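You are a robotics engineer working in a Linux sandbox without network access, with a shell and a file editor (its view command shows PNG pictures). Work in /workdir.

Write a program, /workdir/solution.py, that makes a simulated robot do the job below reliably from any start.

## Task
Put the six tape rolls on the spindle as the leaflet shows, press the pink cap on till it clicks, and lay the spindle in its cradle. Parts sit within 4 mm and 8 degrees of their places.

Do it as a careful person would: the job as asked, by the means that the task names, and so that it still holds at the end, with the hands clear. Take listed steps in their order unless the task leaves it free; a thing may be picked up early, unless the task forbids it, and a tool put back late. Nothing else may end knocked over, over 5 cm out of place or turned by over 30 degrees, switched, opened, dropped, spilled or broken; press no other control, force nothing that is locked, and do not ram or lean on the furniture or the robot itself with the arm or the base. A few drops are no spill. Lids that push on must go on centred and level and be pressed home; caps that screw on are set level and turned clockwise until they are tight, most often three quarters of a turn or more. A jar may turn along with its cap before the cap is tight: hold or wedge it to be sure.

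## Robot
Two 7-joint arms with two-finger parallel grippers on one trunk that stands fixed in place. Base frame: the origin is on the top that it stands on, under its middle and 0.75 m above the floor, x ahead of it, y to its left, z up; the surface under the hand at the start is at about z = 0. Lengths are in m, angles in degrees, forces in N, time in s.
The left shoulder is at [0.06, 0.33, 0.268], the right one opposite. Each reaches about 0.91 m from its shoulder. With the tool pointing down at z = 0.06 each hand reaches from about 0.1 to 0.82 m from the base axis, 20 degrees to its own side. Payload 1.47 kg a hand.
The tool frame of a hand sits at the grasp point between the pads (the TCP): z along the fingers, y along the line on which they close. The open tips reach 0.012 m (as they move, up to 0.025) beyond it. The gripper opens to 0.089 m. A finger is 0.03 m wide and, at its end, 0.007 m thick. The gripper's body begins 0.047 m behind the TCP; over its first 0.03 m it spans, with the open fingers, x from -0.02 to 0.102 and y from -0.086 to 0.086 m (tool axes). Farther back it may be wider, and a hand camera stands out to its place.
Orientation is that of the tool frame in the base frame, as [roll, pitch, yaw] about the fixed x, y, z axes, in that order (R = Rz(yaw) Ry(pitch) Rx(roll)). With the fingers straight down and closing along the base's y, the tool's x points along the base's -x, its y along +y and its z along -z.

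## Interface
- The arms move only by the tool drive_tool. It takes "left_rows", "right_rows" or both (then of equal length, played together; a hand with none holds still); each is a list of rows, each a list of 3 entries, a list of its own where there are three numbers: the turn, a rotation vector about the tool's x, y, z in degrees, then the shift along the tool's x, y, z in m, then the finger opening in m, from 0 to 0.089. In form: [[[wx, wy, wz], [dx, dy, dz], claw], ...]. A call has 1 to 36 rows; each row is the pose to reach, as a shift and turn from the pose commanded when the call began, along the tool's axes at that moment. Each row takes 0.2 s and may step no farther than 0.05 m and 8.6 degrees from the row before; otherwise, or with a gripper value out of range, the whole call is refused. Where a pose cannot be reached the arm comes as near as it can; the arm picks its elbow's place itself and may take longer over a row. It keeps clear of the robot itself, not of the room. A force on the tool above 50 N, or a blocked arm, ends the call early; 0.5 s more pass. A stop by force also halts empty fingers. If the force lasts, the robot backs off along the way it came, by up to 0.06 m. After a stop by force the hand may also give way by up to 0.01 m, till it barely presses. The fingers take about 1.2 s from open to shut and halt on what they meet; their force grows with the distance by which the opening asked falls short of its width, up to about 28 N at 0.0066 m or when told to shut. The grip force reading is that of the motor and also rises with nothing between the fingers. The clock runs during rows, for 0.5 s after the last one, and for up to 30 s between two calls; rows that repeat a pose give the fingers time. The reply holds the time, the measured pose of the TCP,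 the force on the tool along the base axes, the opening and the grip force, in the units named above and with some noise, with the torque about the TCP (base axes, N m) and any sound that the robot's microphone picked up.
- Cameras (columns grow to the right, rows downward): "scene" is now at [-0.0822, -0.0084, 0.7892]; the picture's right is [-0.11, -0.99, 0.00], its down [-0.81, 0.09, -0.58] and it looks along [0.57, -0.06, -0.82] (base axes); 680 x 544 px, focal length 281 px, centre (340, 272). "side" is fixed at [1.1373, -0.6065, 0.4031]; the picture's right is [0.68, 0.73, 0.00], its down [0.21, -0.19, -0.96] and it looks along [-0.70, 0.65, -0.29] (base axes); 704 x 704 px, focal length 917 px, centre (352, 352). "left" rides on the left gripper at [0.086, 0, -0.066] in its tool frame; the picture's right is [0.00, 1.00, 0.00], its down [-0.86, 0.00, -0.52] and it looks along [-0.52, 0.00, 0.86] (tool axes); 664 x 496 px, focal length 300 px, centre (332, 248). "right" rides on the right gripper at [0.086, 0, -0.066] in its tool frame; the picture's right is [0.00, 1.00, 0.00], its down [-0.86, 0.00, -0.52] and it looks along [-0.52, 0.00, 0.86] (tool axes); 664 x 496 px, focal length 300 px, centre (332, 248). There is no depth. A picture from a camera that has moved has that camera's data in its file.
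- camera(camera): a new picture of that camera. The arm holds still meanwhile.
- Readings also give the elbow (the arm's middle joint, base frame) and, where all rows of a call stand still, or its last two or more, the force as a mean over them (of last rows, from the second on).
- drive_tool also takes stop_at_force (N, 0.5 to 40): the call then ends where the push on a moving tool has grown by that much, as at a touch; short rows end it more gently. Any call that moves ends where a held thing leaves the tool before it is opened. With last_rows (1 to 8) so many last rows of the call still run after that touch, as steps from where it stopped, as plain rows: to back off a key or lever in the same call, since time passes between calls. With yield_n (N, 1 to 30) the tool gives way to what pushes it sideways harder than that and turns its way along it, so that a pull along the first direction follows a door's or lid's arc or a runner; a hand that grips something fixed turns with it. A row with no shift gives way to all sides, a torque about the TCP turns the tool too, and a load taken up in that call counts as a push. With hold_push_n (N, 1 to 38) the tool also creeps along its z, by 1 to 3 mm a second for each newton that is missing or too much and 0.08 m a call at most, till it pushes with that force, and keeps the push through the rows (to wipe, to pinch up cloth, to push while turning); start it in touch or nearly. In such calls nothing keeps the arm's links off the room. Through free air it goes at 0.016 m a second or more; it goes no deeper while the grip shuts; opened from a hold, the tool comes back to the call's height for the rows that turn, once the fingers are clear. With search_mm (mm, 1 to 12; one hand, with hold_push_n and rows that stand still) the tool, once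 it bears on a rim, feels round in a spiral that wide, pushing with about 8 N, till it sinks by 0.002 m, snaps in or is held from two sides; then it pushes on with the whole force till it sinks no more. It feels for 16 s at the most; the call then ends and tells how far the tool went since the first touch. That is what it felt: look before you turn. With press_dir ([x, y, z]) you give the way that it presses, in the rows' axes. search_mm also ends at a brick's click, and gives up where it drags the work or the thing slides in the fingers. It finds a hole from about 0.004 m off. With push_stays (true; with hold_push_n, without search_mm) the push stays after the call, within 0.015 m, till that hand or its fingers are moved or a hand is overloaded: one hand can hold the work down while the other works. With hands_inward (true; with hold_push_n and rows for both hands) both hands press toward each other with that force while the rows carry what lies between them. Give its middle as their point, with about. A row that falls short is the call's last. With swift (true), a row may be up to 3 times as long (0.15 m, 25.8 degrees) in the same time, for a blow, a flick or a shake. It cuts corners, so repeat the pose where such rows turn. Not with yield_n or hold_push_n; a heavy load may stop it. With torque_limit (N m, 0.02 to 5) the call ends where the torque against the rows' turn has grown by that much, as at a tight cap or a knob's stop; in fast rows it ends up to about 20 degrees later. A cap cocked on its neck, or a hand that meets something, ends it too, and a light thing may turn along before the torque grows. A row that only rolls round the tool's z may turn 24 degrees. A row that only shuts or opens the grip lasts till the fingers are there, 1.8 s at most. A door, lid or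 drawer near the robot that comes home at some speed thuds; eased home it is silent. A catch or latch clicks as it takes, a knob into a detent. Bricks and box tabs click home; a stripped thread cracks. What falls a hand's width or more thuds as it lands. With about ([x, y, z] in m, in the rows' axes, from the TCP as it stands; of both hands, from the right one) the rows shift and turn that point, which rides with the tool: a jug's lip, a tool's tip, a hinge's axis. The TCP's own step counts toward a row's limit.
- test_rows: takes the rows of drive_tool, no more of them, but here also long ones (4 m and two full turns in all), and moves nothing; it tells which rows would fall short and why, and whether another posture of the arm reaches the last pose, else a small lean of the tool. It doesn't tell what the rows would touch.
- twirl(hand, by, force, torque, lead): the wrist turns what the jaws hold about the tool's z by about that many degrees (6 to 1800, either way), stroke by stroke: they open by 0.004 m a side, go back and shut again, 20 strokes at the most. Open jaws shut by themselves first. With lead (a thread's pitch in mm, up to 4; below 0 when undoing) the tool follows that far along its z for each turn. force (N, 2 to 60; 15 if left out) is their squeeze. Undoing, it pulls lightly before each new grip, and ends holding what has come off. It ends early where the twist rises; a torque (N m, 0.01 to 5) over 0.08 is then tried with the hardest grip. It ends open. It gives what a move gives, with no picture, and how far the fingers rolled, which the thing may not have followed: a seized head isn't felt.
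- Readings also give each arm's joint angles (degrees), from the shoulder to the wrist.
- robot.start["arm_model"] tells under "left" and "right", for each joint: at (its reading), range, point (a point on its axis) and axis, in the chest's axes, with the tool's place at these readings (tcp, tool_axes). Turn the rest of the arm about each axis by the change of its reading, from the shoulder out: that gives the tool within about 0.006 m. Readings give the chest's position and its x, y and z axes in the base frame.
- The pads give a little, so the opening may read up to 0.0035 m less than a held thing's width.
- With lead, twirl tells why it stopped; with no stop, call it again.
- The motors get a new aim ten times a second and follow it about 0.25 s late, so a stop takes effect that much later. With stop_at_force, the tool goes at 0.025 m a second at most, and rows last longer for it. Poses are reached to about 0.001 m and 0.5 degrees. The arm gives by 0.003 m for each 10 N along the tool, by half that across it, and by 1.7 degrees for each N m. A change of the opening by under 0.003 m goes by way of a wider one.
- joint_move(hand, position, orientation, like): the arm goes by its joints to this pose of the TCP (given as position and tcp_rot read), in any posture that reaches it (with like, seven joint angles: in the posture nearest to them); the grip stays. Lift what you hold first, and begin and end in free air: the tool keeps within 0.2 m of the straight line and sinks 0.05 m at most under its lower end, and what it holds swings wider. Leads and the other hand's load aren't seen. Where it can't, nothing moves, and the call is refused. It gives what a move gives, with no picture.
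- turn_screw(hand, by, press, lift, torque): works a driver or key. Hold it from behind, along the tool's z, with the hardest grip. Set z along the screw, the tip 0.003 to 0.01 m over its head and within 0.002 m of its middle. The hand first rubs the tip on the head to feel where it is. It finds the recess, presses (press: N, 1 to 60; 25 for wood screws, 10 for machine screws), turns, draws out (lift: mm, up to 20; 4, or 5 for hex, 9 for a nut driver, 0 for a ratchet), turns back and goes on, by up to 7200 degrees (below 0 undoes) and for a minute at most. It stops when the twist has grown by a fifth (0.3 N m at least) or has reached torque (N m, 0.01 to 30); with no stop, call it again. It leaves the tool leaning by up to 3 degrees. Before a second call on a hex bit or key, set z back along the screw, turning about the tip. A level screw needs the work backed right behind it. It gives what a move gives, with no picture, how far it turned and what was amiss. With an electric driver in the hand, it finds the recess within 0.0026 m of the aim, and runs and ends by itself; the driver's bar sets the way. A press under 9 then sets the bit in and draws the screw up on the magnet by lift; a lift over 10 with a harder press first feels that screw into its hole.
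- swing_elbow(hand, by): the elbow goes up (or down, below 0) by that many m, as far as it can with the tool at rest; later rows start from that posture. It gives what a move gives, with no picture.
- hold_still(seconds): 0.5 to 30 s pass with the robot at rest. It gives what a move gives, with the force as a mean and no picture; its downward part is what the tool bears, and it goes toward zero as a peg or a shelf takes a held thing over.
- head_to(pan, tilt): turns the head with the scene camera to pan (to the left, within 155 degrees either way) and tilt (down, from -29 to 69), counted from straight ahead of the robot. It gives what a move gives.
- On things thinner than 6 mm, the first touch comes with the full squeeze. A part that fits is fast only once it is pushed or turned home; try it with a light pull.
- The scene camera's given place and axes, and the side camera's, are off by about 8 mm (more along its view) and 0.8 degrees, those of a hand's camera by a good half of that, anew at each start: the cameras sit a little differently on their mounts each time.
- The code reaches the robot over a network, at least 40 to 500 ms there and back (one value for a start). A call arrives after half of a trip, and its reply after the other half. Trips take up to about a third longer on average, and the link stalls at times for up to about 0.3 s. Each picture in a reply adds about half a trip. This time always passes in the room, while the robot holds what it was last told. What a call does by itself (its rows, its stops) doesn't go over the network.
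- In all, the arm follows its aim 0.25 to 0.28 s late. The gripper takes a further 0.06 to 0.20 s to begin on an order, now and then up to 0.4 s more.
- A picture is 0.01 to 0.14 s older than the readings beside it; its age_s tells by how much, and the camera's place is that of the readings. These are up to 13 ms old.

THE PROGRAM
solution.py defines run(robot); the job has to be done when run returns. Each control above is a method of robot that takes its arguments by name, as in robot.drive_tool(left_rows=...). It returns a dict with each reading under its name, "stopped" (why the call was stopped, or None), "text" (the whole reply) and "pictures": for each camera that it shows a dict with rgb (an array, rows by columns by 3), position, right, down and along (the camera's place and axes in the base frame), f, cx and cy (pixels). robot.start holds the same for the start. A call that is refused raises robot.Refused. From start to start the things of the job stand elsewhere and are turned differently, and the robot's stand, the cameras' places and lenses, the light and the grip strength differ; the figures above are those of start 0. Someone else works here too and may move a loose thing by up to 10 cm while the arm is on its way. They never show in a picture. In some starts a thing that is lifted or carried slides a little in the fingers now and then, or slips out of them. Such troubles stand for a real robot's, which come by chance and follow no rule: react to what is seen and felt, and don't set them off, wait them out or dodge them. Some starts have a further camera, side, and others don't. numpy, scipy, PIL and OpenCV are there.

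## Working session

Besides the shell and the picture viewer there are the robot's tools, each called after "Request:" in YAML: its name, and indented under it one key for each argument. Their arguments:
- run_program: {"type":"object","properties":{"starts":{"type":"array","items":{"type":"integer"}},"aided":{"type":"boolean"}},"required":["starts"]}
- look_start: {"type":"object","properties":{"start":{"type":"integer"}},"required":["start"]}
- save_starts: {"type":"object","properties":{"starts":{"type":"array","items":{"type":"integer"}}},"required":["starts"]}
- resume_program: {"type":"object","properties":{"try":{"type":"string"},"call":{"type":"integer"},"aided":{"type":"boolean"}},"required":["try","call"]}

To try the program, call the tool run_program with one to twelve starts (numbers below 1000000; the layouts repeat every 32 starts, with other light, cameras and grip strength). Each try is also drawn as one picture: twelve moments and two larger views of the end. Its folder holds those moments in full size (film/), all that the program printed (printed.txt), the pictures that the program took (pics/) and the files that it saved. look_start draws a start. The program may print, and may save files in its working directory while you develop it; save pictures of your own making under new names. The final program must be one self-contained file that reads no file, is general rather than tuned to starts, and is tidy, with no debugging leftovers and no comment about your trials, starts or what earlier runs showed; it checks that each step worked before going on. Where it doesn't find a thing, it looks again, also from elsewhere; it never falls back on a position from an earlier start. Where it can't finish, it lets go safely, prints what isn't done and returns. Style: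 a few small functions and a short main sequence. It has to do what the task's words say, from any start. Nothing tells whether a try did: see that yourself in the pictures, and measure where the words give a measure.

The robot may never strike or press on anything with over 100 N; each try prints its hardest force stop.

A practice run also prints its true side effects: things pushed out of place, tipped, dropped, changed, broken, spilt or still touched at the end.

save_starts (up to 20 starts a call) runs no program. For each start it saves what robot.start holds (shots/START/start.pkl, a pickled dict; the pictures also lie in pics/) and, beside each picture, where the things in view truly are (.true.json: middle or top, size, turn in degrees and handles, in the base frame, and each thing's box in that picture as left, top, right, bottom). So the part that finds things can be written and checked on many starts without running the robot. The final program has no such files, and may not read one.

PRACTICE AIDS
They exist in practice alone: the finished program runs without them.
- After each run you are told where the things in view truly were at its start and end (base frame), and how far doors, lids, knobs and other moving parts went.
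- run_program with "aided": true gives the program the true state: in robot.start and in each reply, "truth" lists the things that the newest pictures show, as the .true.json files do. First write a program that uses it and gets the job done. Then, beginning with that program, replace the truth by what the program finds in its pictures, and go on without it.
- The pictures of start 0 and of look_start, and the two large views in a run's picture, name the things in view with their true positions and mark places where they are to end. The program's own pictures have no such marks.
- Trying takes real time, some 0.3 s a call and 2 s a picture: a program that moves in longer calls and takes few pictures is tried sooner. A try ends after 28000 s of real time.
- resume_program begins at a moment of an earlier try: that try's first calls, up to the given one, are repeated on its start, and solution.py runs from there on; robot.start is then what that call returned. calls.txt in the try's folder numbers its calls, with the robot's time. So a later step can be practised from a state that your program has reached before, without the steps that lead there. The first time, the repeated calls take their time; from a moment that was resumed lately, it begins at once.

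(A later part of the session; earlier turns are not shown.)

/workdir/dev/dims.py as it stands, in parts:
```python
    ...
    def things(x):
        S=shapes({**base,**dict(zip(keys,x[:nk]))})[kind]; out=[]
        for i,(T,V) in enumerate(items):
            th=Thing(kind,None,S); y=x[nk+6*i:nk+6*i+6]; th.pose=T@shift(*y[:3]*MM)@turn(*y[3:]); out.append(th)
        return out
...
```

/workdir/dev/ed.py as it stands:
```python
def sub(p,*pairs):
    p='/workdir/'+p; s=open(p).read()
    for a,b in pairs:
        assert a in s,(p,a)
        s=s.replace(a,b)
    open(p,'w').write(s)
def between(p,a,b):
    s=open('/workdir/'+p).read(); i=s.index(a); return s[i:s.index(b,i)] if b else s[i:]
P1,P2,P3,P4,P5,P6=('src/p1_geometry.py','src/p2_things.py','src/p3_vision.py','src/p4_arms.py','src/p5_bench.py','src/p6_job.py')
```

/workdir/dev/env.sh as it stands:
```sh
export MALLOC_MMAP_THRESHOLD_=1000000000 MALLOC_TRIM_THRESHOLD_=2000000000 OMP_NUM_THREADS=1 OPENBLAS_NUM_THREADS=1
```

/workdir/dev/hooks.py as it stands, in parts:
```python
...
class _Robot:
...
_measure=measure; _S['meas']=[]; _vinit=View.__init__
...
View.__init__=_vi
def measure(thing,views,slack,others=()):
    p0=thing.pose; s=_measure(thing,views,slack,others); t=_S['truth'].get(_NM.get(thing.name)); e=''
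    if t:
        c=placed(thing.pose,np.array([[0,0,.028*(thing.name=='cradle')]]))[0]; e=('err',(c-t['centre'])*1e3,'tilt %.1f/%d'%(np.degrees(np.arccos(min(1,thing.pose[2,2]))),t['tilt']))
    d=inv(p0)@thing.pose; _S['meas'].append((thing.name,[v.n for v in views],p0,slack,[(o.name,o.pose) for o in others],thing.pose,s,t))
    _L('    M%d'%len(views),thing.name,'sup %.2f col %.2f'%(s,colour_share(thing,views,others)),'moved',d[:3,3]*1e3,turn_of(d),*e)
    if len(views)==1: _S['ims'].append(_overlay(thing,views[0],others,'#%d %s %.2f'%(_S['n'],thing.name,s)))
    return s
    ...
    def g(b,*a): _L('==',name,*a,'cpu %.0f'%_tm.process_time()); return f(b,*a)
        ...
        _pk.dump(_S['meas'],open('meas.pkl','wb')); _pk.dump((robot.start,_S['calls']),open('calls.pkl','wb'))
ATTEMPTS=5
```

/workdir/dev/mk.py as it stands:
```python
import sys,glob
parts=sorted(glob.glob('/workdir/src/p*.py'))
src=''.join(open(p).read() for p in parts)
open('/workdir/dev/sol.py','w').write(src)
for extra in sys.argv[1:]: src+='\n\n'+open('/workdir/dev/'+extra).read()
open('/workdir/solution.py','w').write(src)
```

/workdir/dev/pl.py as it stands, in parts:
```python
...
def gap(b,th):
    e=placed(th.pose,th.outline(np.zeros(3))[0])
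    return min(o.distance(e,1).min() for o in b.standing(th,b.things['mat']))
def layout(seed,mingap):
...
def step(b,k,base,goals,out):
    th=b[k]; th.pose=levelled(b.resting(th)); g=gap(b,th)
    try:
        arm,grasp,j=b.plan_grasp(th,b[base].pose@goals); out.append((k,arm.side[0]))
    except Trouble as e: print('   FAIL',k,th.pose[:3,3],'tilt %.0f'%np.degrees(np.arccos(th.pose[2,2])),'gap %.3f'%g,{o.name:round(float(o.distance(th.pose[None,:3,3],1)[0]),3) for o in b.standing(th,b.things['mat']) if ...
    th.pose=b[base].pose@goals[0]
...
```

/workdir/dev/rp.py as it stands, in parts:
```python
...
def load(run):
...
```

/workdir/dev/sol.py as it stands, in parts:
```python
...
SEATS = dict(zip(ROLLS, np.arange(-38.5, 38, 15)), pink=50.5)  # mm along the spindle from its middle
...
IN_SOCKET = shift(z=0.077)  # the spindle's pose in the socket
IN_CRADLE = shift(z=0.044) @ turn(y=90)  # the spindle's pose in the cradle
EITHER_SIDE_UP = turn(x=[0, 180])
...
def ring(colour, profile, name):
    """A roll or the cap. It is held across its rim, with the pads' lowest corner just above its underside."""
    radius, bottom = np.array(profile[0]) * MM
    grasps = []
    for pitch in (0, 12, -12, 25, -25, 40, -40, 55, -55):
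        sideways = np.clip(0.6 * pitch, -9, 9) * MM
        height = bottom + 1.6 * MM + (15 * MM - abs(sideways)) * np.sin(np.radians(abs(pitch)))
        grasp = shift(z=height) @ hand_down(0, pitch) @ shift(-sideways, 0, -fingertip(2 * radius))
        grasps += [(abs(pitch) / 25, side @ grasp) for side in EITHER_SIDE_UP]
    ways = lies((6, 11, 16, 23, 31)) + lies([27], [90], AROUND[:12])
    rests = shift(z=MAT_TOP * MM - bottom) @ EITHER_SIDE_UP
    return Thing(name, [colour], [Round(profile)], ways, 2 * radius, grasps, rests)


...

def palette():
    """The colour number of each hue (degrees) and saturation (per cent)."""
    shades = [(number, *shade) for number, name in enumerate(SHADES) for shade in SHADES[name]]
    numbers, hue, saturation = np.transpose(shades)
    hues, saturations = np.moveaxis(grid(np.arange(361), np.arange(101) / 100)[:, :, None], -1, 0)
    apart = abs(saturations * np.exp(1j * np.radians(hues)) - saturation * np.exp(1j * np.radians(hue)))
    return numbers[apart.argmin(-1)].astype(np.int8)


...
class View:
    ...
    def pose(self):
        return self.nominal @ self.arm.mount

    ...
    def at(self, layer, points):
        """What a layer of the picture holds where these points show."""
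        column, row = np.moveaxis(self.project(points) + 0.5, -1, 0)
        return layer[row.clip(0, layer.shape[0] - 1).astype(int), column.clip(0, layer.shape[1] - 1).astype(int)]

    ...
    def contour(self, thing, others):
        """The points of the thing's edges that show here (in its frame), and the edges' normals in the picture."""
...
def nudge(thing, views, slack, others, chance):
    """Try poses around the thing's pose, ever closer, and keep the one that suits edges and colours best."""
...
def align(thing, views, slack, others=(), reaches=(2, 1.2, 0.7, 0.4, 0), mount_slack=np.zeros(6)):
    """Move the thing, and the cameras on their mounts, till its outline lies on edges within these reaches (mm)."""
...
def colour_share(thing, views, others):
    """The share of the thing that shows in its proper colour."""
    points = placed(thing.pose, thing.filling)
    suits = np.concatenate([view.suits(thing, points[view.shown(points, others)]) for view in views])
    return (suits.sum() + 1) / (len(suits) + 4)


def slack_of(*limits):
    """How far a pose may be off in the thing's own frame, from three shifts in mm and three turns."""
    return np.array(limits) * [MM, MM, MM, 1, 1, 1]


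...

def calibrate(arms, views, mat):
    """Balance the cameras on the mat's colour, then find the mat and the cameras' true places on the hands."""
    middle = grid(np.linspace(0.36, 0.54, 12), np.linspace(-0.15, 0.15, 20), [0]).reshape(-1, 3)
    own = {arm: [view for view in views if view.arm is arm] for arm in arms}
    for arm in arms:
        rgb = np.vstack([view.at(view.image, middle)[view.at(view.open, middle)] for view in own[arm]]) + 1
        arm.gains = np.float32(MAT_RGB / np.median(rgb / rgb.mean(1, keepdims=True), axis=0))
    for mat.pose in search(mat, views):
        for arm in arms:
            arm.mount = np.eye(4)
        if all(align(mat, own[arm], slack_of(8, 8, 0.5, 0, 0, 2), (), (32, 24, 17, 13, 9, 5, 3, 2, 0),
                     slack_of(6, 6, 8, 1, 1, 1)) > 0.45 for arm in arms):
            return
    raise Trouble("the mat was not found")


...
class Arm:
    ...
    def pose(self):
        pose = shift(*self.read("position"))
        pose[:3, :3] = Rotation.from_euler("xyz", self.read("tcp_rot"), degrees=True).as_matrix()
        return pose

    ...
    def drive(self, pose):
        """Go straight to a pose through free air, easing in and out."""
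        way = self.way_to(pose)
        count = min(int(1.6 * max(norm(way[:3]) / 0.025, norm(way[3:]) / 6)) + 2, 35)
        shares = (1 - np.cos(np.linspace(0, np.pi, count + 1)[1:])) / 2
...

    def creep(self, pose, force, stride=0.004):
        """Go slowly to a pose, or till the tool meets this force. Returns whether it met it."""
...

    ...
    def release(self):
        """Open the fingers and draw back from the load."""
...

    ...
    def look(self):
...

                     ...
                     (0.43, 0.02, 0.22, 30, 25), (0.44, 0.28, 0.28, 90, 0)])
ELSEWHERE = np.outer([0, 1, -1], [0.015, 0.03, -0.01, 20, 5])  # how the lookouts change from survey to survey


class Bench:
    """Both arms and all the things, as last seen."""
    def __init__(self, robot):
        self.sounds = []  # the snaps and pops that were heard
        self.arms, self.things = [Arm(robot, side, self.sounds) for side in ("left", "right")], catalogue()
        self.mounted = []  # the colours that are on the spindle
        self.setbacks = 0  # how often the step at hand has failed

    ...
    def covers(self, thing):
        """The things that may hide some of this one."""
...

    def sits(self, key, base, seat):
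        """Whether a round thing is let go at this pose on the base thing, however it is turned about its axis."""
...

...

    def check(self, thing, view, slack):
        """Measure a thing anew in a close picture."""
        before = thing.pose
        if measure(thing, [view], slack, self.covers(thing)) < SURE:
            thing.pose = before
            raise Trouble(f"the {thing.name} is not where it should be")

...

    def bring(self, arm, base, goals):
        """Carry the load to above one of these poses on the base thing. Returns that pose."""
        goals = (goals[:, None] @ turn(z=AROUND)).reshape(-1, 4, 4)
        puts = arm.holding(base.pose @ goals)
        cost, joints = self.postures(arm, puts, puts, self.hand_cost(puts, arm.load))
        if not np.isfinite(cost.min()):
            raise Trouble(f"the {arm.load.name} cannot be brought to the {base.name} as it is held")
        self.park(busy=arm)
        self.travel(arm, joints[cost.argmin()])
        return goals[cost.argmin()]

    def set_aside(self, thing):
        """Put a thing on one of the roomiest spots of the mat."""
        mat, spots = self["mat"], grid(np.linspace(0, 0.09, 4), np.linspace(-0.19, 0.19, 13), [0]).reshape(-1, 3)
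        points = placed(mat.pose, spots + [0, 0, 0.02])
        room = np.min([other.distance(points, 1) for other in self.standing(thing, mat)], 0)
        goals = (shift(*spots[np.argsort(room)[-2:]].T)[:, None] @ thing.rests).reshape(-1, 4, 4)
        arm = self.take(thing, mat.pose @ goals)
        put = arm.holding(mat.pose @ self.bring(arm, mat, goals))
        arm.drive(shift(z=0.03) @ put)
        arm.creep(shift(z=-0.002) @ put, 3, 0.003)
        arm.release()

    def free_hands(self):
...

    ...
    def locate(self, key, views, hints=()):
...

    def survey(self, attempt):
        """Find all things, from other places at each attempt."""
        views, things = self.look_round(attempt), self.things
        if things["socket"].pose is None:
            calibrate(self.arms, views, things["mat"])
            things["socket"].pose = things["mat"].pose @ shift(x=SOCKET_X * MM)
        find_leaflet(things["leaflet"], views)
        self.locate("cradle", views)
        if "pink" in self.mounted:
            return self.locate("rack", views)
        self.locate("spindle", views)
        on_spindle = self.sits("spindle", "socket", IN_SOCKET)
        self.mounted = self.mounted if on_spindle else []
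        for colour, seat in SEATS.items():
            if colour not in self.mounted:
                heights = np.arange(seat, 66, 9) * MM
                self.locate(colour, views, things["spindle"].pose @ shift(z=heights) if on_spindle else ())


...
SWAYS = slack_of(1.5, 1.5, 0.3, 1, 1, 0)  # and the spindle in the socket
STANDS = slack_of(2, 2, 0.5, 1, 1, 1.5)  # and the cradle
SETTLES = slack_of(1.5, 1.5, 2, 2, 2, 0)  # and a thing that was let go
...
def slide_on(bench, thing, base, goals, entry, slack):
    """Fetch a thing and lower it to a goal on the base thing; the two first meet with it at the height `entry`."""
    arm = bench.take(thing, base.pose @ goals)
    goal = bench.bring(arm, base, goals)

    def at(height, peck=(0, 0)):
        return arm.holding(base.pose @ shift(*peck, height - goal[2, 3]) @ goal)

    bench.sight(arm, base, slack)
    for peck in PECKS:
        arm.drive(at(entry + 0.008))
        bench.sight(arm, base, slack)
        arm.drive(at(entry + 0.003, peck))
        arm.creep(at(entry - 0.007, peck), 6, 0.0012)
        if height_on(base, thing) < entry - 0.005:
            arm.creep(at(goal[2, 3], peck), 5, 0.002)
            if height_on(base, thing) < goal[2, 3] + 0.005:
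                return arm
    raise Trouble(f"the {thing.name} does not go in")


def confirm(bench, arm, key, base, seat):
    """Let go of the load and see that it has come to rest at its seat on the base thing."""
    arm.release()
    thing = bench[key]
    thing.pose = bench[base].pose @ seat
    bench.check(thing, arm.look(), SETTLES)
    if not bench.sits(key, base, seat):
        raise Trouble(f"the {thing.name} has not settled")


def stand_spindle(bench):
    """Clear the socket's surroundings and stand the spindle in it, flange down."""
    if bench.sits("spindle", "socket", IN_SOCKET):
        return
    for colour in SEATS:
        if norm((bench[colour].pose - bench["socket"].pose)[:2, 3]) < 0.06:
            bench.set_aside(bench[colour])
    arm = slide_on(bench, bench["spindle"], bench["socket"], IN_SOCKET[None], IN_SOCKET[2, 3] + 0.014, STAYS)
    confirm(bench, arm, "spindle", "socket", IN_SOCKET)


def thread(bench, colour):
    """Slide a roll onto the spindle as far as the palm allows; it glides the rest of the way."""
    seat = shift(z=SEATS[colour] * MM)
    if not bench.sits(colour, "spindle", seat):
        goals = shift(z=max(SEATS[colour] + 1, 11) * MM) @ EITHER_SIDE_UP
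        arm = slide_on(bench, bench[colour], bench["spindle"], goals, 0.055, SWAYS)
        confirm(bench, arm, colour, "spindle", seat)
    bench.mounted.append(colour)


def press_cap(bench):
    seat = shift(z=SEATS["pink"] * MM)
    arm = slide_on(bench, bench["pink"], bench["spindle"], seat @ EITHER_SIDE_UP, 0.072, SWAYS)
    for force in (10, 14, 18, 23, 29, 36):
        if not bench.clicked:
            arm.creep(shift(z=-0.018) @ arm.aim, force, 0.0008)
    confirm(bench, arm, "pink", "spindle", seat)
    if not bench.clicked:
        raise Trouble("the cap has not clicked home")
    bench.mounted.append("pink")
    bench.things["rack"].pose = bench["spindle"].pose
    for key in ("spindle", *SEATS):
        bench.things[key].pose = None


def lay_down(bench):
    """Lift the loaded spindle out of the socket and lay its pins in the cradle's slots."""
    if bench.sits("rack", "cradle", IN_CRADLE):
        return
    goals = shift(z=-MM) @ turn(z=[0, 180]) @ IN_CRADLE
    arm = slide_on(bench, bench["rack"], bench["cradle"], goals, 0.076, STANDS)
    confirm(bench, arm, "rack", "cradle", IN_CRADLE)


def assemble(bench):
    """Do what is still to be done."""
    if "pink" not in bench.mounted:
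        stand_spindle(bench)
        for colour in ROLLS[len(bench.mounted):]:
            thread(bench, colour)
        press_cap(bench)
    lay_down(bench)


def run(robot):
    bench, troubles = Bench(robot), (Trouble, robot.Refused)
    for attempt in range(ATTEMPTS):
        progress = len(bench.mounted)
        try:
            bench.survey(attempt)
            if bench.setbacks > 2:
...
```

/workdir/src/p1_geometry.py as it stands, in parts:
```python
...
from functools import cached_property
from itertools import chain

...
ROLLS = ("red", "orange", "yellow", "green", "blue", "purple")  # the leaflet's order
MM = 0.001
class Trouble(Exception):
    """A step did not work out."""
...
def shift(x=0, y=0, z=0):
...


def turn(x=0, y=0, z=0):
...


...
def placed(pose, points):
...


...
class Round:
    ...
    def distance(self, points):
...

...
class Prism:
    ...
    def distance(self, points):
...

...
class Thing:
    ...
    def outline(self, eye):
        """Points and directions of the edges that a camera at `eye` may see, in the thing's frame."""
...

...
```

```bash
cd /workdir/dev; . ./env.sh; cat > t.py <<'E'
from rp import *
import glob
rows=[]
for d in sorted(sum((glob.glob(f'/workdir/runs/{a}_start*') for a in('013','014')),[])):
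    run=d.split('/')[-1]; arms,V,things,calls=load(run); M=pickle.load(open(d+'/meas.pkl','rb')); del calls; by={t.name:t for t in things.values()}
    last=None
    for name,vs,p0,slack,others,p1,s,t in M:
        if len(vs)==1 and abs(slack[0]-.004)<1e-6: last=(name,p1,t,vs[0]); continue
        if len(vs)==1 and last and last[3]==vs[0]:
            th=by[name]; O=[]
            for n,p in others: by[n].pose=p; O.append(by[n])
            th.pose=p0; v=V[vs[0]]; P=v.contour(th,O)[0]; top=(P[:,2]>.03).sum()
            zz=.06 if name=='spindle' else 0
            f=lambda p: placed(p,np.array([[0,0,zz]]))[0]
            eh=(last[1][:3,3]-last[2]['centre']) if last[2] else np.zeros(3)
            e0,e1=[(f(p)-t['centre']-eh)[:2]*1e3 if t else np.zeros(2) for p in(p0,p1)]
            pitch=np.degrees(np.arcsin(-v.tool[2,0]))
            rows.append((run,vs[0],name,last[0],len(P),top,s,norm(e0),norm(e1),norm((f(p1)-f(p0))[:2])*1e3,pitch))
pickle.dump(rows,open('base.pkl','wb'))
E
time python3 t.py; python3 - <<'E'
import pickle,numpy as np
rows=pickle.load(open('/workdir/dev/base.pkl','rb'))
for sel in('pink cap','purple roll'):
  for r in sorted([r for r in rows if r[3]==sel],key=lambda r:r[4])[:46 if sel=='pink cap' else 8]: print(r[0][4:],r[1],r[3],'n',r[4],'top',r[5],'s %.2f e0 %.1f e1 %.1f mv %.1f pitch %.0f'%r[6:])
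for nm in('socket','cradle'): print(nm,sorted((r[4],round(float(r[6]),2),round(float(r[9]),1)) for r in rows if r[2]==nm)[:14])
E
```

```text
start15 314 pink cap n 29 top 24 s 0.71 e0 1.3 e1 1.8 mv 0.5 pitch -25
start15 317 pink cap n 31 top 21 s 0.03 e0 1.3 e1 1.2 mv 0.1 pitch -28
start15 253 pink cap n 32 top 26 s 0.51 e0 0.3 e1 3.9 mv 3.9 pitch -25
start15 287 pink cap n 36 top 23 s 0.20 e0 4.3 e1 3.4 mv 4.7 pitch -24
start15 284 pink cap n 37 top 30 s 0.47 e0 3.9 e1 4.3 mv 0.4 pitch -24
start15 256 pink cap n 38 top 25 s 0.16 e0 4.3 e1 1.2 mv 5.2 pitch -24
start1 315 pink cap n 39 top 33 s 0.58 e0 0.7 e1 1.1 mv 0.4 pitch -11
start20 258 pink cap n 40 top 40 s 0.63 e0 1.4 e1 1.3 mv 0.1 pitch -10
start3 258 pink cap n 60 top 60 s 0.66 e0 0.6 e1 1.1 mv 0.6 pitch 2
start1 312 pink cap n 69 top 67 s 0.50 e0 0.6 e1 0.6 mv 0.6 pitch -12
start2 259 pink cap n 73 top 56 s 0.67 e0 0.7 e1 0.6 mv 0.7 pitch -0
start7 260 pink cap n 73 top 67 s 0.60 e0 0.2 e1 0.6 mv 0.6 pitch -0
start17 260 pink cap n 78 top 62 s 0.61 e0 0.5 e1 0.5 mv 0.2 pitch 0
start21 257 pink cap n 80 top 61 s 0.64 e0 1.5 e1 1.4 mv 0.1 pitch 1
start15 423 pink cap n 82 top 64 s 0.54 e0 0.4 e1 0.3 mv 0.4 pitch 1
start11 258 pink cap n 84 top 66 s 0.57 e0 0.5 e1 0.6 mv 1.0 pitch 1
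start16 291 pink cap n 89 top 71 s 0.55 e0 1.3 e1 1.3 mv 0.2 pitch 1
start20 255 pink cap n 92 top 77 s 0.62 e0 0.4 e1 1.4 mv 1.0 pitch -12
start6 322 pink cap n 92 top 77 s 0.61 e0 0.5 e1 0.4 mv 0.1 pitch 13
start19 257 pink cap n 93 top 74 s 0.57 e0 1.8 e1 2.0 mv 0.3 pitch 1
start5 259 pink cap n 94 top 72 s 0.66 e0 1.0 e1 1.3 mv 0.3 pitch 26
start10 258 pink cap n 95 top 75 s 0.67 e0 1.1 e1 1.4 mv 0.5 pitch 13
start12 290 pink cap n 96 top 76 s 0.62 e0 0.5 e1 0.1 mv 0.5 pitch 13
start13 260 pink cap n 96 top 77 s 0.65 e0 0.9 e1 0.9 mv 0.5 pitch 13
start18 259 pink cap n 96 top 74 s 0.60 e0 0.7 e1 0.5 mv 0.3 pitch 11
start14 262 pink cap n 98 top 78 s 0.59 e0 1.5 e1 1.6 mv 0.1 pitch 13
start14 257 pink cap n 101 top 80 s 0.57 e0 1.0 e1 1.2 mv 0.2 pitch 12
start6 319 pink cap n 103 top 103 s 0.59 e0 1.2 e1 0.3 mv 1.3 pitch 12
start4 257 pink cap n 104 top 82 s 0.66 e0 0.9 e1 0.8 mv 0.1 pitch 14
start7 257 pink cap n 105 top 100 s 0.66 e0 0.1 e1 0.4 mv 0.5 pitch 0
start3 255 pink cap n 106 top 106 s 0.60 e0 0.6 e1 1.3 mv 0.6 pitch 1
start2 256 pink cap n 111 top 100 s 0.66 e0 0.8 e1 0.3 mv 0.8 pitch -0
start15 420 pink cap n 112 top 96 s 0.63 e0 1.3 e1 1.2 mv 0.6 pitch -0
start19 254 pink cap n 112 top 98 s 0.71 e0 0.3 e1 1.4 mv 1.1 pitch 0
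start17 257 pink cap n 113 top 97 s 0.69 e0 0.5 e1 0.6 mv 0.3 pitch -0
start21 254 pink cap n 114 top 97 s 0.66 e0 1.2 e1 0.9 mv 0.4 pitch 0
start11 255 pink cap n 116 top 98 s 0.60 e0 1.0 e1 0.8 mv 0.4 pitch -0
start16 288 pink cap n 116 top 102 s 0.53 e0 0.4 e1 0.9 mv 0.9 pitch -0
start9 260 pink cap n 116 top 79 s 0.50 e0 1.3 e1 1.1 mv 0.2 pitch 14
start12 287 pink cap n 117 top 97 s 0.73 e0 0.2 e1 0.3 mv 0.1 pitch 12
start4 254 pink cap n 119 top 99 s 0.78 e0 1.2 e1 0.8 mv 0.7 pitch 12
start18 256 pink cap n 119 top 99 s 0.67 e0 0.8 e1 1.0 mv 1.5 pitch 12
start10 255 pink cap n 122 top 104 s 0.67 e0 0.7 e1 1.3 mv 0.8 pitch 12
start13 257 pink cap n 122 top 105 s 0.60 e0 1.4 e1 1.0 mv 0.7 pitch 12
start5 256 pink cap n 129 top 101 s 0.73 e0 1.2 e1 0.9 mv 1.4 pitch 25
start14 254 pink cap n 130 top 100 s 0.65 e0 0.5 e1 0.7 mv 0.2 pitch 12
start5 228 purple roll n 60 top 49 s 0.49 e0 0.1 e1 0.5 mv 0.6 pitch -25
start1 234 purple roll n 61 top 43 s 0.66 e0 1.4 e1 1.0 mv 0.4 pitch -1
start13 234 purple roll n 61 top 40 s 0.58 e0 1.0 e1 1.2 mv 0.2 pitch -1
start18 233 purple roll n 61 top 40 s 0.62 e0 1.2 e1 1.0 mv 0.1 pitch -0
start12 262 purple roll n 62 top 39 s 0.68 e0 0.8 e1 0.7 mv 0.1 pitch -0
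start10 231 purple roll n 64 top 38 s 0.60 e0 0.5 e1 0.8 mv 0.3 pitch -0
start20 232 purple roll n 67 top 42 s 0.63 e0 0.6 e1 0.5 mv 0.1 pitch -0
start19 231 purple roll n 67 top 44 s 0.61 e0 0.5 e1 1.0 mv 0.5 pitch -12
socket [(16, 0.28, 2.2), (21, 0.63, 0.5), (44, 0.72, 0.1), (45, 0.66, 0.3), (46, 0.6, 0.1), (47, 0.68, 0.1), (48, 0.59, 0.1), (48, 0.68, 0.3), (48, 0.72, 0.3), (48, 0.79, 0.1), (49, 0.61, 0.1), (49, 0.69, 0.1), (49, 0.69, 0.2), (49, 0.8, 0.3)]
cradle [(166, 0.7, 0.6), (173, 0.81, 0.3), (207, 0.61, 1.4), (215, 0.66, 0.2), (217, 0.59, 0.2), (217, 0.71, 0.1), (221, 0.67, 0.3), (222, 0.75, 0.3), (223, 0.56, 0.2), (223, 0.71, 0.1), (227, 0.44, 0.4), (228, 0.4, 0.3), (228, 0.69, 0.2), (228, 0.75, 0.4)]
real	0m59.207s
user	0m44.426s
sys	0m13.343s
```

```bash
cd /workdir/dev; cat > t2.py <<'E'
from ed import *
sub(P3,(between(P3,"SURE = ","\n\n\ndef palette"),'''LIKELY = 0.33  # the least support at which a thing still counts as being where it was
SURE = 0.45  # that at which it counts as found
CLEARLY = 0.6  # and that at which no better fit is looked for'''),
(between(P3,"def measure(","def calibrate("),'''def measure(thing, views, slack, others=(), offsets=(0,)):
    """Refine the thing's pose. Returns how well the pictures bear it out, from 0 to 1.

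    Further fits begin at these offsets (mm) along its z, and at the best fit so far, till a clear one comes twice.
    """
    def fit(bonus=0):
        support = align(thing, views, slack / 3, others) * min(1, colour_share(thing, views, others) / 0.4)
        return support + bonus, support, thing.pose

    start, chance, best = thing.pose, np.random.default_rng(0), fit(bonus=0.05)
    for offset, afresh in product(offsets, (True, False)):
        thing.pose = start @ shift(z=offset * MM) if afresh else best[2]
        nudge(thing, views, slack, others, chance)
        new = fit()
        twice, best = norm((new[2] - best[2])[:3, 3]) < 0.7 * MM, max(best, new, key=lambda result: result[0])
        if twice and best[1] > CLEARLY:
            break
    _, support, thing.pose = best
    return support


'''))
sub(P1,("from itertools import chain","from itertools import chain, product"))
sub(P2,("(abs(pitch) / 25, side @ grasp)","(abs(pitch) / 25 + (pitch < 0) / 2, side @ grasp)"))
sub(P5,(between(P5,"    def check(","    def bring("),'''    def check(self, thing, view, slack, least=LIKELY, offsets=(0, 0, 0)):
        """Measure a thing anew in a close picture."""
        before = thing.pose
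        if measure(thing, [view], slack, self.covers(thing), offsets) < least:
            thing.pose = before
            raise Trouble(f"the {thing.name} is not where it should be")

    def sight(self, arm, base, slack):
        """Measure how the load sits in the fingers, in which it may have slid, and the base thing if enough shows."""
        view, length = arm.look(), np.ptp(arm.load.bounds[:, 2]) / MM
        self.check(arm.load, view, slack_of(4, 0.5, 4, 1, 6, 0), offsets=length * SLIDES)
        arm.grip = inv(arm.pose) @ arm.load.pose
        if len(view.contour(base, self.covers(base))[0]) > 50:
            self.check(base, view, slack)

'''),
("# how the lookouts change from survey to survey\n","# how the lookouts change from survey to survey\nSLIDES = np.array([0, 0.09, -0.09, 0.18, -0.18, 0.27, -0.27])  # where a load is looked for, in shares of its length\n"),
('''        if "pink" in self.mounted:
            return self.locate("rack", views)
        self.locate("spindle", views)
''','''        if self.clicked:
            return self.locate("rack", views)
        things["rack"].pose = None
        self.locate("spindle", views)
'''),
("# the colours that are on the spindle","# the colours of the rolls that are on the spindle"))
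sub(P6,('''        arm.drive(at(entry + 0.008))
''','''        arm.creep(at(entry + 0.008), 6)
'''),
('''        arm.drive(at(entry + 0.003, peck))
''','''        arm.creep(at(entry + 0.003, peck), 6)
'''),
('''            arm.creep(at(goal[2, 3], peck), 5, 0.002)
''','''            arm.creep(at(goal[2, 3], peck), 5, 0.002)
            bench.sight(arm, base, slack)
'''),
(between(P6,"def confirm(","def stand_spindle"),'''def confirm(bench, arm, key, base, seat):
    """See that a thing that was let go has come to rest at its seat on the base thing."""
    thing = bench[key]
    thing.pose = bench[base].pose @ seat
    bench.check(thing, arm.look(), SETTLES, SURE)
    if not bench.sits(key, base, seat):
        raise Trouble(f"the {thing.name} has not settled")
    bench.setbacks = 0


'''),
('''    confirm(bench, arm, "spindle"''','''    arm.release()
    confirm(bench, arm, "spindle"'''),
('''        confirm(bench, arm, colour''','''        arm.release()
        confirm(bench, arm, colour'''),
(between(P6,"def press_cap(",None),'''def press_cap(bench):
    """Slide the cap onto the spindle's pin and press ever harder till it clicks. All parts then move as one."""
    goals = shift(z=(SEATS["pink"] + 7) * MM) @ EITHER_SIDE_UP
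    arm = slide_on(bench, bench["pink"], bench["spindle"], goals, 0.072, SWAYS)
    for force in (10, 14, 18, 23, 29, 36):
        if not bench.clicked:
            arm.creep(shift(z=-0.02) @ arm.aim, force, 0.0008)
    if bench.clicked:
        bench.things["rack"].pose = bench["spindle"].pose
    arm.release()
    if not bench.clicked:
        raise Trouble("the cap has not clicked home")
    for key in ("spindle", *SEATS):
        bench.things[key].pose = None
    confirm(bench, arm, "rack", "socket", IN_SOCKET)


def lay_down(bench):
    """Lift the loaded spindle out of the socket and lay its pins in the cradle's slots."""
    if bench.sits("rack", "cradle", IN_CRADLE):
        return
    goals = shift(z=-MM) @ turn(z=[0, 180]) @ IN_CRADLE
    arm = slide_on(bench, bench["rack"], bench["cradle"], goals, 0.076, STANDS)
    arm.release()
    confirm(bench, arm, "rack", "cradle", IN_CRADLE)


def assemble(bench):
    """Do what is still to be done."""
    if not bench.clicked:
        stand_spindle(bench)
        for colour in ROLLS[len(bench.mounted):]:
            thread(bench, colour)
        press_cap(bench)
    lay_down(bench)
    if not bench.clicked:
        raise Trouble("the cap has come loose")


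def run(robot):
    bench, troubles = Bench(robot), (Trouble, robot.Refused)
    for attempt in range(ATTEMPTS):
        try:
            bench.survey(attempt)
            if bench.setbacks > 2:
                bench.free_hands()
            assemble(bench)
            break
        except troubles as trouble:
            print(f"Setback: {trouble}.")
            bench.setbacks += 1
    else:
        steps = [f"the {colour} roll" for colour in ROLLS[len(bench.mounted):]] + ["the cap"] * (not bench.clicked)
        print(f"Not done: {', '.join(steps + ['laying the spindle in its cradle'])}.")
    for last_step in (bench.free_hands, bench.park):
        with suppress(*troubles):
            last_step()
'''))
E
python3 t2.py; python3 mk.py hooks.py; cat pl0.txt; sed -n '/== press_cap/,/== lay/p' ../runs/014_start14/dev.log | tail -18 | cut -c1-230
```

```text
13 rlllrrrrl 60s
14 rrrrrlrrl 47s
15 rrrlrrlll 46s
16 rllrrllrl 41s
   FAIL red [ 0.312 -0.045  0.007] tilt 0 gap 0.019 {'purple roll': 0.067, 'spindle': 0.071, 'socket': 0.072, 'leaflet': 0.042} cradle [ 0.543 -0.41   0.005] socket [ 0.39 -0.09]
17 lrrrlrrr 39s
   FAIL blue [ 0.588 -0.052  0.007] tilt 0 gap 0.098 {} cradle [0.486 0.155 0.005] socket [0.39 0.06]
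18 rllrlrlr 37s
19 lrlllllll 35s
20 rlllllrrr 34s
21 rrrrrrrlr 34s
22 rlllrllrl 29s
23 rlllrllrr 32s
24 lrrrlllll 26s
25 lllrrrrrl 28s
26 rlrllrlll 28s
27 lllrlrllr 31s
28 rrrrlllrl 30s
   FAIL yellow [0.6   0.45  0.008] tilt 0 gap -0.000 {'blue roll': 0.015} cradle [0.504 0.279 0.005] socket [ 0.39 -0.04]
   FAIL green [0.316 0.001 0.007] tilt 0 gap 0.013 {'red roll': 0.067, 'orange roll': 0.074, 'spindle': 0.066, 'socket': 0.067, 'leaflet': 0.036} cradle [0.504 0.279 0.005] socket [ 0.39 -0.04]
29 llrlrll 30s
30 rrlrrrrlr 36s
31 rrrlrlrrr 34s
32 rlrrrrrrl 33s
33 rllllllrr 32s
34 lrrrrrrrl 34s
35 rrrlrrlll 30s
36 rlrlrrlll 34s
37 lrrrrllrl 36s
38 lrrrllllr 42s
39 lrlrrlllr 37s
    M1 pink cap sup 0.81 col 0.96 moved [-0.3 -0.1  0.1] [-0.  -0.5  0. ] err [ 0.3 -0.3  0.4] tilt 0.8/1
    M1 spindle sup 0.65 col 0.90 moved [-0.1 -0.1  0. ] [-0.2  0.2 -0. ] err [ 0.6  0.2 -0.8] tilt 0.2/0
  #255 489.1 r drive  [389.6 -91.  181.1] w41.7 F [-0.3 -0.9  0. ] q [ 39  -1   1 125  -8  66 -31]  y417 L69  
    M1 pink cap sup 0.75 col 0.96 moved [-0.4 -0.1 -0.2] [-0.  0. -0.] err [ 0.4 -0.7  0.4] tilt 0.4/1
    M1 spindle sup 0.57 col 0.89 moved [-0.  -0.1  0. ] [-0.2  0.1 -0. ] err [ 0.6  0.1 -0.8] tilt 0.4/0
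  #258 494.4 r drive  [389.8 -90.5 176.3] w41.7 F [ 0.1 -0.5 -0.2] q [ 39   0   1 125  -8  66 -31]  y414 L69  
  #259 496.6 r drive {'stop_at_force': 6} [390.9 -90.1 171.7] w41.7 F [-0.3  0.1  0.7] q [ 39   0   1 125  -8  66 -31]  y412 L69 stopped in row 8 (right hand): touch 
  #260 497.8 r drive  [388.4 -91.  181.9] w41.7 F [ 0.  -0.3  0.1] q [ 39  -1   1 124  -8  67 -32]  y416 L69  
    M1 pink cap sup 0.73 col 0.96 moved [-0.1 -0.   0.2] [-0.  0.  0.] err [-0.2 -0.8 -0.1] tilt 0.4/1
    M1 spindle sup 0.59 col 0.89 moved [-0.  0.  0.] [-0.1  0.1  0. ] err [ 0.6  0.1 -0.7] tilt 0.5/0
  #263 503.1 r drive  [388.5 -90.8 175.3] w41.7 F [ 0.1 -0.6  0.3] q [ 39   0   1 125  -8  66 -31]  y414 L69  
  #264 505.6 r drive {'stop_at_force': 6} [389.2 -90.5 165.6] w41.7 F [-0.8  0.3 -0.5] q [ 39   0   1 126  -8  65 -31]  y412 L68  
  #265 508.0 r drive {'stop_at_force': 5} [389.4 -91.  153.1] w41.7 F [0.8 0.1 3.8] q [ 39   1   1 127  -8  62 -31]  y409 L68  
  #266 510.5 r drive {'stop_at_force': 10} [389.4 -90.8 151.9] w41.7 F [0.1 0.2 0.5] q [ 38   1   1 127  -8  62 -31]  y409 L68 stopped in row 9 (right hand): touch {'heard': 'snap'}
  #267 511.9 r drive  [389.  -91.4 151.9] w57.9 F [0.2 1.3 0. ] q [ 39   2   1 127  -8  63 -31]  y408 L68  
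  #268 513.6 r drive  [391.9 -77.5 210. ] w57.9 F [-0.5 -0.4 -0.9] q [ 39   0   2 119  -8  73 -31]  y412 L69  
    M1 pink cap sup 0.82 col 0.97 moved [-0.7 -0.7  0.8] [ 0.4 -0.1 -0. ] err [-0.  -0.2  0.6] tilt 0.0/0
== lay_down cpu 165
```

```bash
cd /workdir/dev; pkill -f pl.py; . ./env.sh; cat > t2.py <<'E'
from ed import *
sub(P6,(between(P6,"    if bench.clicked:\n        bench.things","    confirm(bench, arm, \"rack\", \"socket\""),'''    if not bench.clicked:
        arm.release()
        raise Trouble("the cap has not clicked home")
    bench.things["rack"].pose = bench["spindle"].pose
    for key in ("spindle", *SEATS):
        bench.things[key].pose = None
    arm.release()
'''),
(between(P6,"        steps = [f","    for last_step"),'''        missing = [f"{colour} roll" for colour in ROLLS[len(bench.mounted):]] + ["cap"] * (not bench.clicked)
        print(f"Not done: the spindle is not in its cradle. Not fitted: {', '.join(missing) or 'nothing'}.")
'''))
E
python3 t2.py; python3 mk.py hooks.py; cat > pl2.py <<'E'
# one ring in a tight place, spindle standing
from pl import *
for seed in range(int(sys.argv[1]),int(sys.argv[2])):
    b=layout(seed,.025); g=np.random.default_rng(seed); T=b.things; T['spindle'].pose=T['socket'].pose@IN_SOCKET
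    k=g.integers(7); cs=list(SEATS)
    for c in cs[:k]: T[c].pose=T['spindle'].pose@shift(z=SEATS[c]*MM)
    c=cs[k]; mode=seed%4
    for _ in range(3000):
        a=g.uniform(0,2*np.pi); near=[T['socket'],T['cradle'],None,None][mode]; ori=np.eye(4)
        if near: x,y=near.pose[:2,3]+g.uniform(.03,.09)*np.array([np.cos(a),np.sin(a)])
        elif mode==2: x,y=g.uniform(.28,.32),g.uniform(-.3,.3)
        else: x,y=g.uniform(.28,.63),g.uniform(-.45,.45); ori=turn(z=g.uniform(0,360))@turn(y=90)
        th=T[c]; th.pose=shift(x,y,0)@ori; low=placed(th.pose,th.outline(np.zeros(3))[0])[:,2].min(); th.pose=shift(z=-low)@th.pose
        if T['mat'].distance(placed(th.pose,th.outline(np.zeros(3))[0])).min()<0: th.pose=shift(z=.008)@th.pose
        if .002<gap(b,th)<(.015 if mode<3 else 1): break
    out=[]; gp=gap(b,th)
    step(b,c,'spindle',shift(z=(max(SEATS[c]+1,11) if c!='pink' else 57.5)*MM)@EITHER_SIDE_UP,out); print(seed,['socket','cradle','leaflet','edge'][mode],c,'gap %.3f'%gp,'ok' if out else 'FAIL',flush=True)
E
nohup nice python3 pl2.py 0 120 > pl2.txt 2>&1 &
```

```text
(no output)
```

Request:
run_program:
  starts: [12,15,16,46,35,37]
  aided: true

```text
start 12: the program ran to its end; ended at 96 s after 51 calls; force stops 0; side effects: none; picture: runs/015_start12/film.png
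truly, at the start (base frame, m): wooden cradle middle [0.516, -0.04, 0.036], turned 90.0 degrees; tape spindle middle [0.481, -0.187, 0.075], turned 46.0 degrees; red tape roll middle [0.609, 0.134, 0.008], turned 15.0 degrees; orange tape roll middle [0.63, 0.058, 0.008], turned 120.0 degrees; yellow tape roll middle [0.595, -0.029, 0.012], turned -91.0 degrees; green tape roll middle [0.593, -0.235, 0.013], turned 101.0 degrees; blue tape roll middle [0.328, -0.25, 0.016], turned -89.0 degrees; purple tape roll middle [0.629, -0.105, 0.008], turned -135.0 degrees; end cap middle [0.315, 0.027, 0.011], turned -100.0 degrees; rack leaflet middle [0.175, 0.033, 0.133], turned 91.0 degrees; tape board middle [0.45, -0.04, 0.012], turned 90.0 degrees
truly, at the end (base frame, m): wooden cradle middle [0.516, -0.04, 0.036], turned 90.0 degrees; tape spindle middle [0.481, -0.187, 0.075], turned 46.0 degrees; red tape roll middle [0.609, 0.134, 0.008], turned 15.0 degrees; orange tape roll middle [0.63, 0.058, 0.008], turned 120.0 degrees; yellow tape roll middle [0.595, -0.029, 0.012], turned -91.0 degrees; green tape roll middle [0.593, -0.235, 0.013], turned 101.0 degrees; blue tape roll middle [0.328, -0.25, 0.016], turned -89.0 degrees; purple tape roll middle [0.629, -0.105, 0.008], turned -135.0 degrees; end cap middle [0.315, 0.027, 0.011], turned -100.0 degrees; tape board middle [0.45, -0.04, 0.012], turned 90.0 degrees; rack leaflet middle [0.175, 0.033, 0.133], turned 91.0 degrees
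CRASH ^^^^^^^^^^^^^^^^^^^^^^^^^^^^^^^^^^^^^^^^
  File "solution.py", line 854, in check
    if measure(thing, [view], slack, self.covers(thing), offsets) < least:
       ~~~~~~~^^^^^^^^^^^^^^^^^^^^^^^^^^^^^^^^^^^^^^^^^^^^^^^^^^^
TypeError: measure() takes from 3 to 4 positional arguments but 5 were given

start 15: the program ran to its end; ended at 107 s after 51 calls; force stops 0; side effects: none; picture: runs/015_start15/film.png
truly, at the start (base frame, m): wooden cradle middle [0.466, -0.084, 0.036], turned 89.0 degrees; tape spindle middle [0.322, -0.003, 0.075], turned 166.0 degrees; red tape roll middle [0.348, 0.172, 0.016], turned -36.0 degrees; orange tape roll middle [0.402, -0.298, 0.016], turned -4.0 degrees; yellow tape roll middle [0.503, -0.204, 0.016], turned 40.0 degrees; green tape roll middle [0.329, -0.207, 0.016], turned 154.0 degrees; blue tape roll middle [0.533, -0.333, 0.008], turned -177.0 degrees; purple tape roll middle [0.37, -0.116, 0.016], turned -129.0 degrees; end cap middle [0.591, -0.03, 0.009], turned -134.0 degrees; rack leaflet middle [0.172, -0.014, 0.133], turned 91.0 degrees; tape board middle [0.45, -0.04, 0.012], turned 90.0 degrees
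truly, at the end (base frame, m): wooden cradle middle [0.466, -0.084, 0.036], turned 89.0 degrees; tape spindle middle [0.322, -0.003, 0.075], turned 166.0 degrees; red tape roll middle [0.348, 0.172, 0.016], turned -36.0 degrees; orange tape roll middle [0.402, -0.298, 0.016], turned -4.0 degrees; yellow tape roll middle [0.503, -0.204, 0.016], turned 40.0 degrees; green tape roll middle [0.329, -0.207, 0.016], turned 154.0 degrees; blue tape roll middle [0.533, -0.333, 0.008], turned -177.0 degrees; purple tape roll middle [0.37, -0.116, 0.016], turned -129.0 degrees; end cap middle [0.591, -0.03, 0.009], turned -134.0 degrees; rack leaflet middle [0.172, -0.014, 0.133], turned 91.0 degrees; tape board middle [0.45, -0.04, 0.012], turned 90.0 degrees
CRASH ^^^^^^^^^^^^^^^^^^^^^^^^^^^^^^^^^^^^^^^^
  File "solution.py", line 854, in check
    if measure(thing, [view], slack, self.covers(thing), offsets) < least:
       ~~~~~~~^^^^^^^^^^^^^^^^^^^^^^^^^^^^^^^^^^^^^^^^^^^^^^^^^^^
TypeError: measure() takes from 3 to 4 positional arguments but 5 were given

start 16: the program ran to its end; ended at 103 s after 51 calls; force stops 0; side effects: none; picture: runs/015_start16/film.png
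truly, at the start (base frame, m): wooden cradle middle [0.596, 0.05, 0.033], turned 97.0 degrees; tape spindle middle [0.605, -0.094, 0.067], turned 68.0 degrees; red tape roll middle [0.351, 0.295, 0.016], turned -179.0 degrees; orange tape roll middle [0.314, -0.016, 0.014], turned 124.0 degrees; yellow tape roll middle [0.586, 0.328, 0.012], turned 88.0 degrees; green tape roll middle [0.594, -0.168, 0.012], turned -58.0 degrees; blue tape roll middle [0.397, -0.184, 0.016], turned -9.0 degrees; purple tape roll middle [0.411, -0.014, 0.016], turned 138.0 degrees; end cap middle [0.534, -0.095, 0.012], turned -163.0 degrees; tape board middle [0.45, 0.06, 0.012], turned 90.0 degrees; rack leaflet middle [0.175, 0.06, 0.133], turned 90.0 degrees
truly, at the end (base frame, m): wooden cradle middle [0.596, 0.05, 0.033], turned 97.0 degrees; tape spindle middle [0.605, -0.094, 0.067], turned 68.0 degrees; red tape roll middle [0.351, 0.295, 0.016], turned -179.0 degrees; orange tape roll middle [0.314, -0.016, 0.014], turned 124.0 degrees; yellow tape roll middle [0.586, 0.328, 0.012], turned 88.0 degrees; green tape roll middle [0.594, -0.168, 0.012], turned -58.0 degrees; blue tape roll middle [0.397, -0.184, 0.016], turned -9.0 degrees; purple tape roll middle [0.411, -0.014, 0.016], turned 138.0 degrees; end cap middle [0.534, -0.095, 0.012], turned -163.0 degrees; tape board middle [0.45, 0.06, 0.012], turned 90.0 degrees
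CRASH ^^^^^^^^^^^^^^^^^^^^^^^^^^^^^^^^^^^^^^^^
  File "solution.py", line 854, in check
    if measure(thing, [view], slack, self.covers(thing), offsets) < least:
       ~~~~~~~^^^^^^^^^^^^^^^^^^^^^^^^^^^^^^^^^^^^^^^^^^^^^^^^^^^
TypeError: measure() takes from 3 to 4 positional arguments but 5 were given

start 46: the program ran to its end; ended at 96 s after 51 calls; force stops 0; side effects: none; picture: runs/015_start46/film.png
truly, at the start (base frame, m): wooden cradle middle [0.486, -0.131, 0.036], turned -86.0 degrees; tape spindle middle [0.556, -0.376, 0.067], turned -154.0 degrees; red tape roll middle [0.627, 0.066, 0.008], turned -66.0 degrees; orange tape roll middle [0.464, 0.0, 0.016], turned 121.0 degrees; yellow tape roll middle [0.593, -0.162, 0.013], turned 145.0 degrees; green tape roll middle [0.397, -0.243, 0.016], turned 88.0 degrees; blue tape roll middle [0.48, -0.415, 0.008], turned -4.0 degrees; purple tape roll middle [0.611, -0.017, 0.008], turned -163.0 degrees; end cap middle [0.37, -0.319, 0.012], turned 21.0 degrees; tape board middle [0.45, -0.09, 0.012], turned 90.0 degrees; rack leaflet middle [0.179, -0.009, 0.133], turned 88.0 degrees
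truly, at the end (base frame, m): wooden cradle middle [0.486, -0.131, 0.036], turned -86.0 degrees; tape spindle middle [0.556, -0.376, 0.067], turned -154.0 degrees; red tape roll middle [0.627, 0.066, 0.008], turned -66.0 degrees; orange tape roll middle [0.464, 0.0, 0.016], turned 121.0 degrees; yellow tape roll middle [0.593, -0.162, 0.013], turned 145.0 degrees; green tape roll middle [0.397, -0.243, 0.016], turned 88.0 degrees; blue tape roll middle [0.48, -0.415, 0.008], turned -4.0 degrees; purple tape roll middle [0.611, -0.017, 0.008], turned -163.0 degrees; end cap middle [0.37, -0.319, 0.012], turned 21.0 degrees; tape board middle [0.45, -0.09, 0.012], turned 90.0 degrees
CRASH ^^^^^^^^^^^^^^^^^^^^^^^^^^^^^^^^^^^^^^^^
  File "solution.py", line 854, in check
    if measure(thing, [view], slack, self.covers(thing), offsets) < least:
       ~~~~~~~^^^^^^^^^^^^^^^^^^^^^^^^^^^^^^^^^^^^^^^^^^^^^^^^^^^
TypeError: measure() takes from 3 to 4 positional arguments but 5 were given

start 35: the program ran to its end; ended at 117 s after 51 calls; force stops 0; side effects: none; picture: runs/015_start35/film.png
truly, at the start (base frame, m): wooden cradle middle [0.397, 0.331, 0.033], turned 114.0 degrees; tape spindle middle [0.537, 0.051, 0.075], turned -177.0 degrees; red tape roll middle [0.616, 0.007, 0.008], turned 164.0 degrees; orange tape roll middle [0.349, -0.141, 0.016], turned 151.0 degrees; yellow tape roll middle [0.358, 0.158, 0.016], turned -128.0 degrees; green tape roll middle [0.59, -0.12, 0.013], turned 19.0 degrees; blue tape roll middle [0.569, 0.173, 0.016], turned 47.0 degrees; purple tape roll middle [0.579, 0.31, 0.014], turned -164.0 degrees; end cap middle [0.367, -0.063, 0.012], turned -105.0 degrees; rack leaflet middle [0.196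, -0.065, 0.133], turned 92.0 degrees; tape board middle [0.45, 0.06, 0.012], turned 90.0 degrees
truly, at the end (base frame, m): wooden cradle middle [0.397, 0.331, 0.033], turned 114.0 degrees; tape spindle middle [0.537, 0.051, 0.075], turned -177.0 degrees; red tape roll middle [0.616, 0.007, 0.008], turned 164.0 degrees; orange tape roll middle [0.349, -0.141, 0.016], turned 151.0 degrees; yellow tape roll middle [0.358, 0.158, 0.016], turned -128.0 degrees; green tape roll middle [0.59, -0.12, 0.013], turned 19.0 degrees; blue tape roll middle [0.569, 0.173, 0.016], turned 47.0 degrees; purple tape roll middle [0.579, 0.31, 0.014], turned -164.0 degrees; end cap middle [0.367, -0.063, 0.012], turned -105.0 degrees; tape board middle [0.45, 0.06, 0.012], turned 90.0 degrees; rack leaflet middle [0.196, -0.065, 0.133], turned 92.0 degrees
CRASH ^^^^^^^^^^^^^^^^^^^^^^^^^^^^^^^^^^^^^^^^
  File "solution.py", line 854, in check
    if measure(thing, [view], slack, self.covers(thing), offsets) < least:
       ~~~~~~~^^^^^^^^^^^^^^^^^^^^^^^^^^^^^^^^^^^^^^^^^^^^^^^^^^^
TypeError: measure() takes from 3 to 4 positional arguments but 5 were given

start 37: the program ran to its end; ended at 101 s after 51 calls; force stops 0; side effects: none; picture: runs/015_start37/film.png
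truly, at the start (base frame, m): wooden cradle middle [0.588, 0.042, 0.034], turned 108.0 degrees; tape spindle middle [0.34, 0.025, 0.075], turned -115.0 degrees; red tape roll middle [0.57, 0.2, 0.016], turned 127.0 degrees; orange tape roll middle [0.438, -0.007, 0.016], turned 17.0 degrees; yellow tape roll middle [0.458, 0.302, 0.016], turned 143.0 degrees; green tape roll middle [0.536, -0.195, 0.016], turned 158.0 degrees; blue tape roll middle [0.366, -0.172, 0.016], turned 147.0 degrees; purple tape roll middle [0.591, 0.298, 0.013], turned 101.0 degrees; end cap middle [0.356, 0.122, 0.012], turned 27.0 degrees; tape board middle [0.45, 0.06, 0.012], turned 90.0 degrees; rack leaflet middle [0.182, 0.037, 0.133], turned 94.0 degrees
truly, at the end (base frame, m): wooden cradle middle [0.588, 0.042, 0.034], turned 108.0 degrees; tape spindle middle [0.34, 0.025, 0.075], turned -115.0 degrees; red tape roll middle [0.57, 0.2, 0.016], turned 127.0 degrees; orange tape roll middle [0.438, -0.007, 0.016], turned 17.0 degrees; yellow tape roll middle [0.458, 0.302, 0.016], turned 143.0 degrees; green tape roll middle [0.536, -0.195, 0.016], turned 158.0 degrees; blue tape roll middle [0.366, -0.172, 0.016], turned 147.0 degrees; purple tape roll middle [0.591, 0.298, 0.013], turned 101.0 degrees; end cap middle [0.356, 0.122, 0.012], turned 27.0 degrees; rack leaflet middle [0.182, 0.037, 0.133], turned 94.0 degrees; tape board middle [0.45, 0.06, 0.012], turned 90.0 degrees
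CRASH ^^^^^^^^^^^^^^^^^^^^^^^^^^^^^^^^^^^^^^^^
  File "solution.py", line 854, in check
    if measure(thing, [view], slack, self.covers(thing), offsets) < least:
       ~~~~~~~^^^^^^^^^^^^^^^^^^^^^^^^^^^^^^^^^^^^^^^^^^^^^^^^^^^
TypeError: measure() takes from 3 to 4 positional arguments but 5 were given
```

```bash
cd /workdir/dev; python3 - <<'E'
from ed import *
sub('dev/hooks.py',("def measure(thing,views,slack,others=()):\n    p0=thing.pose; s=_measure(thing,views,slack,others);","def measure(thing,views,slack,others=(),*a):\n    p0=thing.pose; s=_measure(thing,views,slack,others,*a);"),("ATTEMPTS=5","ATTEMPTS=7"))
E
python3 mk.py hooks.py; rm -rf ../runs/015_*; grep -c ok pl2.txt; grep FAIL pl2.txt
```

```text
54
   FAIL purple [0.297 0.08  0.007] tilt 0 gap 0.002 {'red roll': 0.077, 'pink cap': 0.043, 'spindle': 0.076, 'socket': 0.077, 'leaflet': 0.026} cradle [ 0.54  -0.146  0.005] socket [0.39 0.06]
2 leaflet purple gap 0.002 FAIL
   FAIL pink [0.307 0.075 0.012] tilt 0 gap 0.002 {'red roll': 0.065, 'orange roll': 0.071, 'yellow roll': 0.079, 'spindle': 0.065, 'socket': 0.066, 'leaflet': 0.023} cradle [0.486 0.155 0.005] socket [0.39 0.06]
18 leaflet pink gap 0.002 FAIL
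   FAIL pink [ 0.343 -0.063  0.012] tilt 0 gap 0.014 {'red roll': 0.036, 'orange roll': 0.046, 'yellow roll': 0.058, 'green roll': 0.071, 'spindle': 0.034, 'socket': 0.035, 'leaflet': 0.063} cradle [0.621 0.268 0.005] socket [ 0.39 -0.04]
32 socket pink gap 0.014 FAIL
   FAIL red [0.607 0.402 0.022] tilt 90 gap 0.038 {'cradle': 0.053} cradle [0.567 0.327 0.005] socket [0.39 0.06]
35 edge red gap 0.038 FAIL
```

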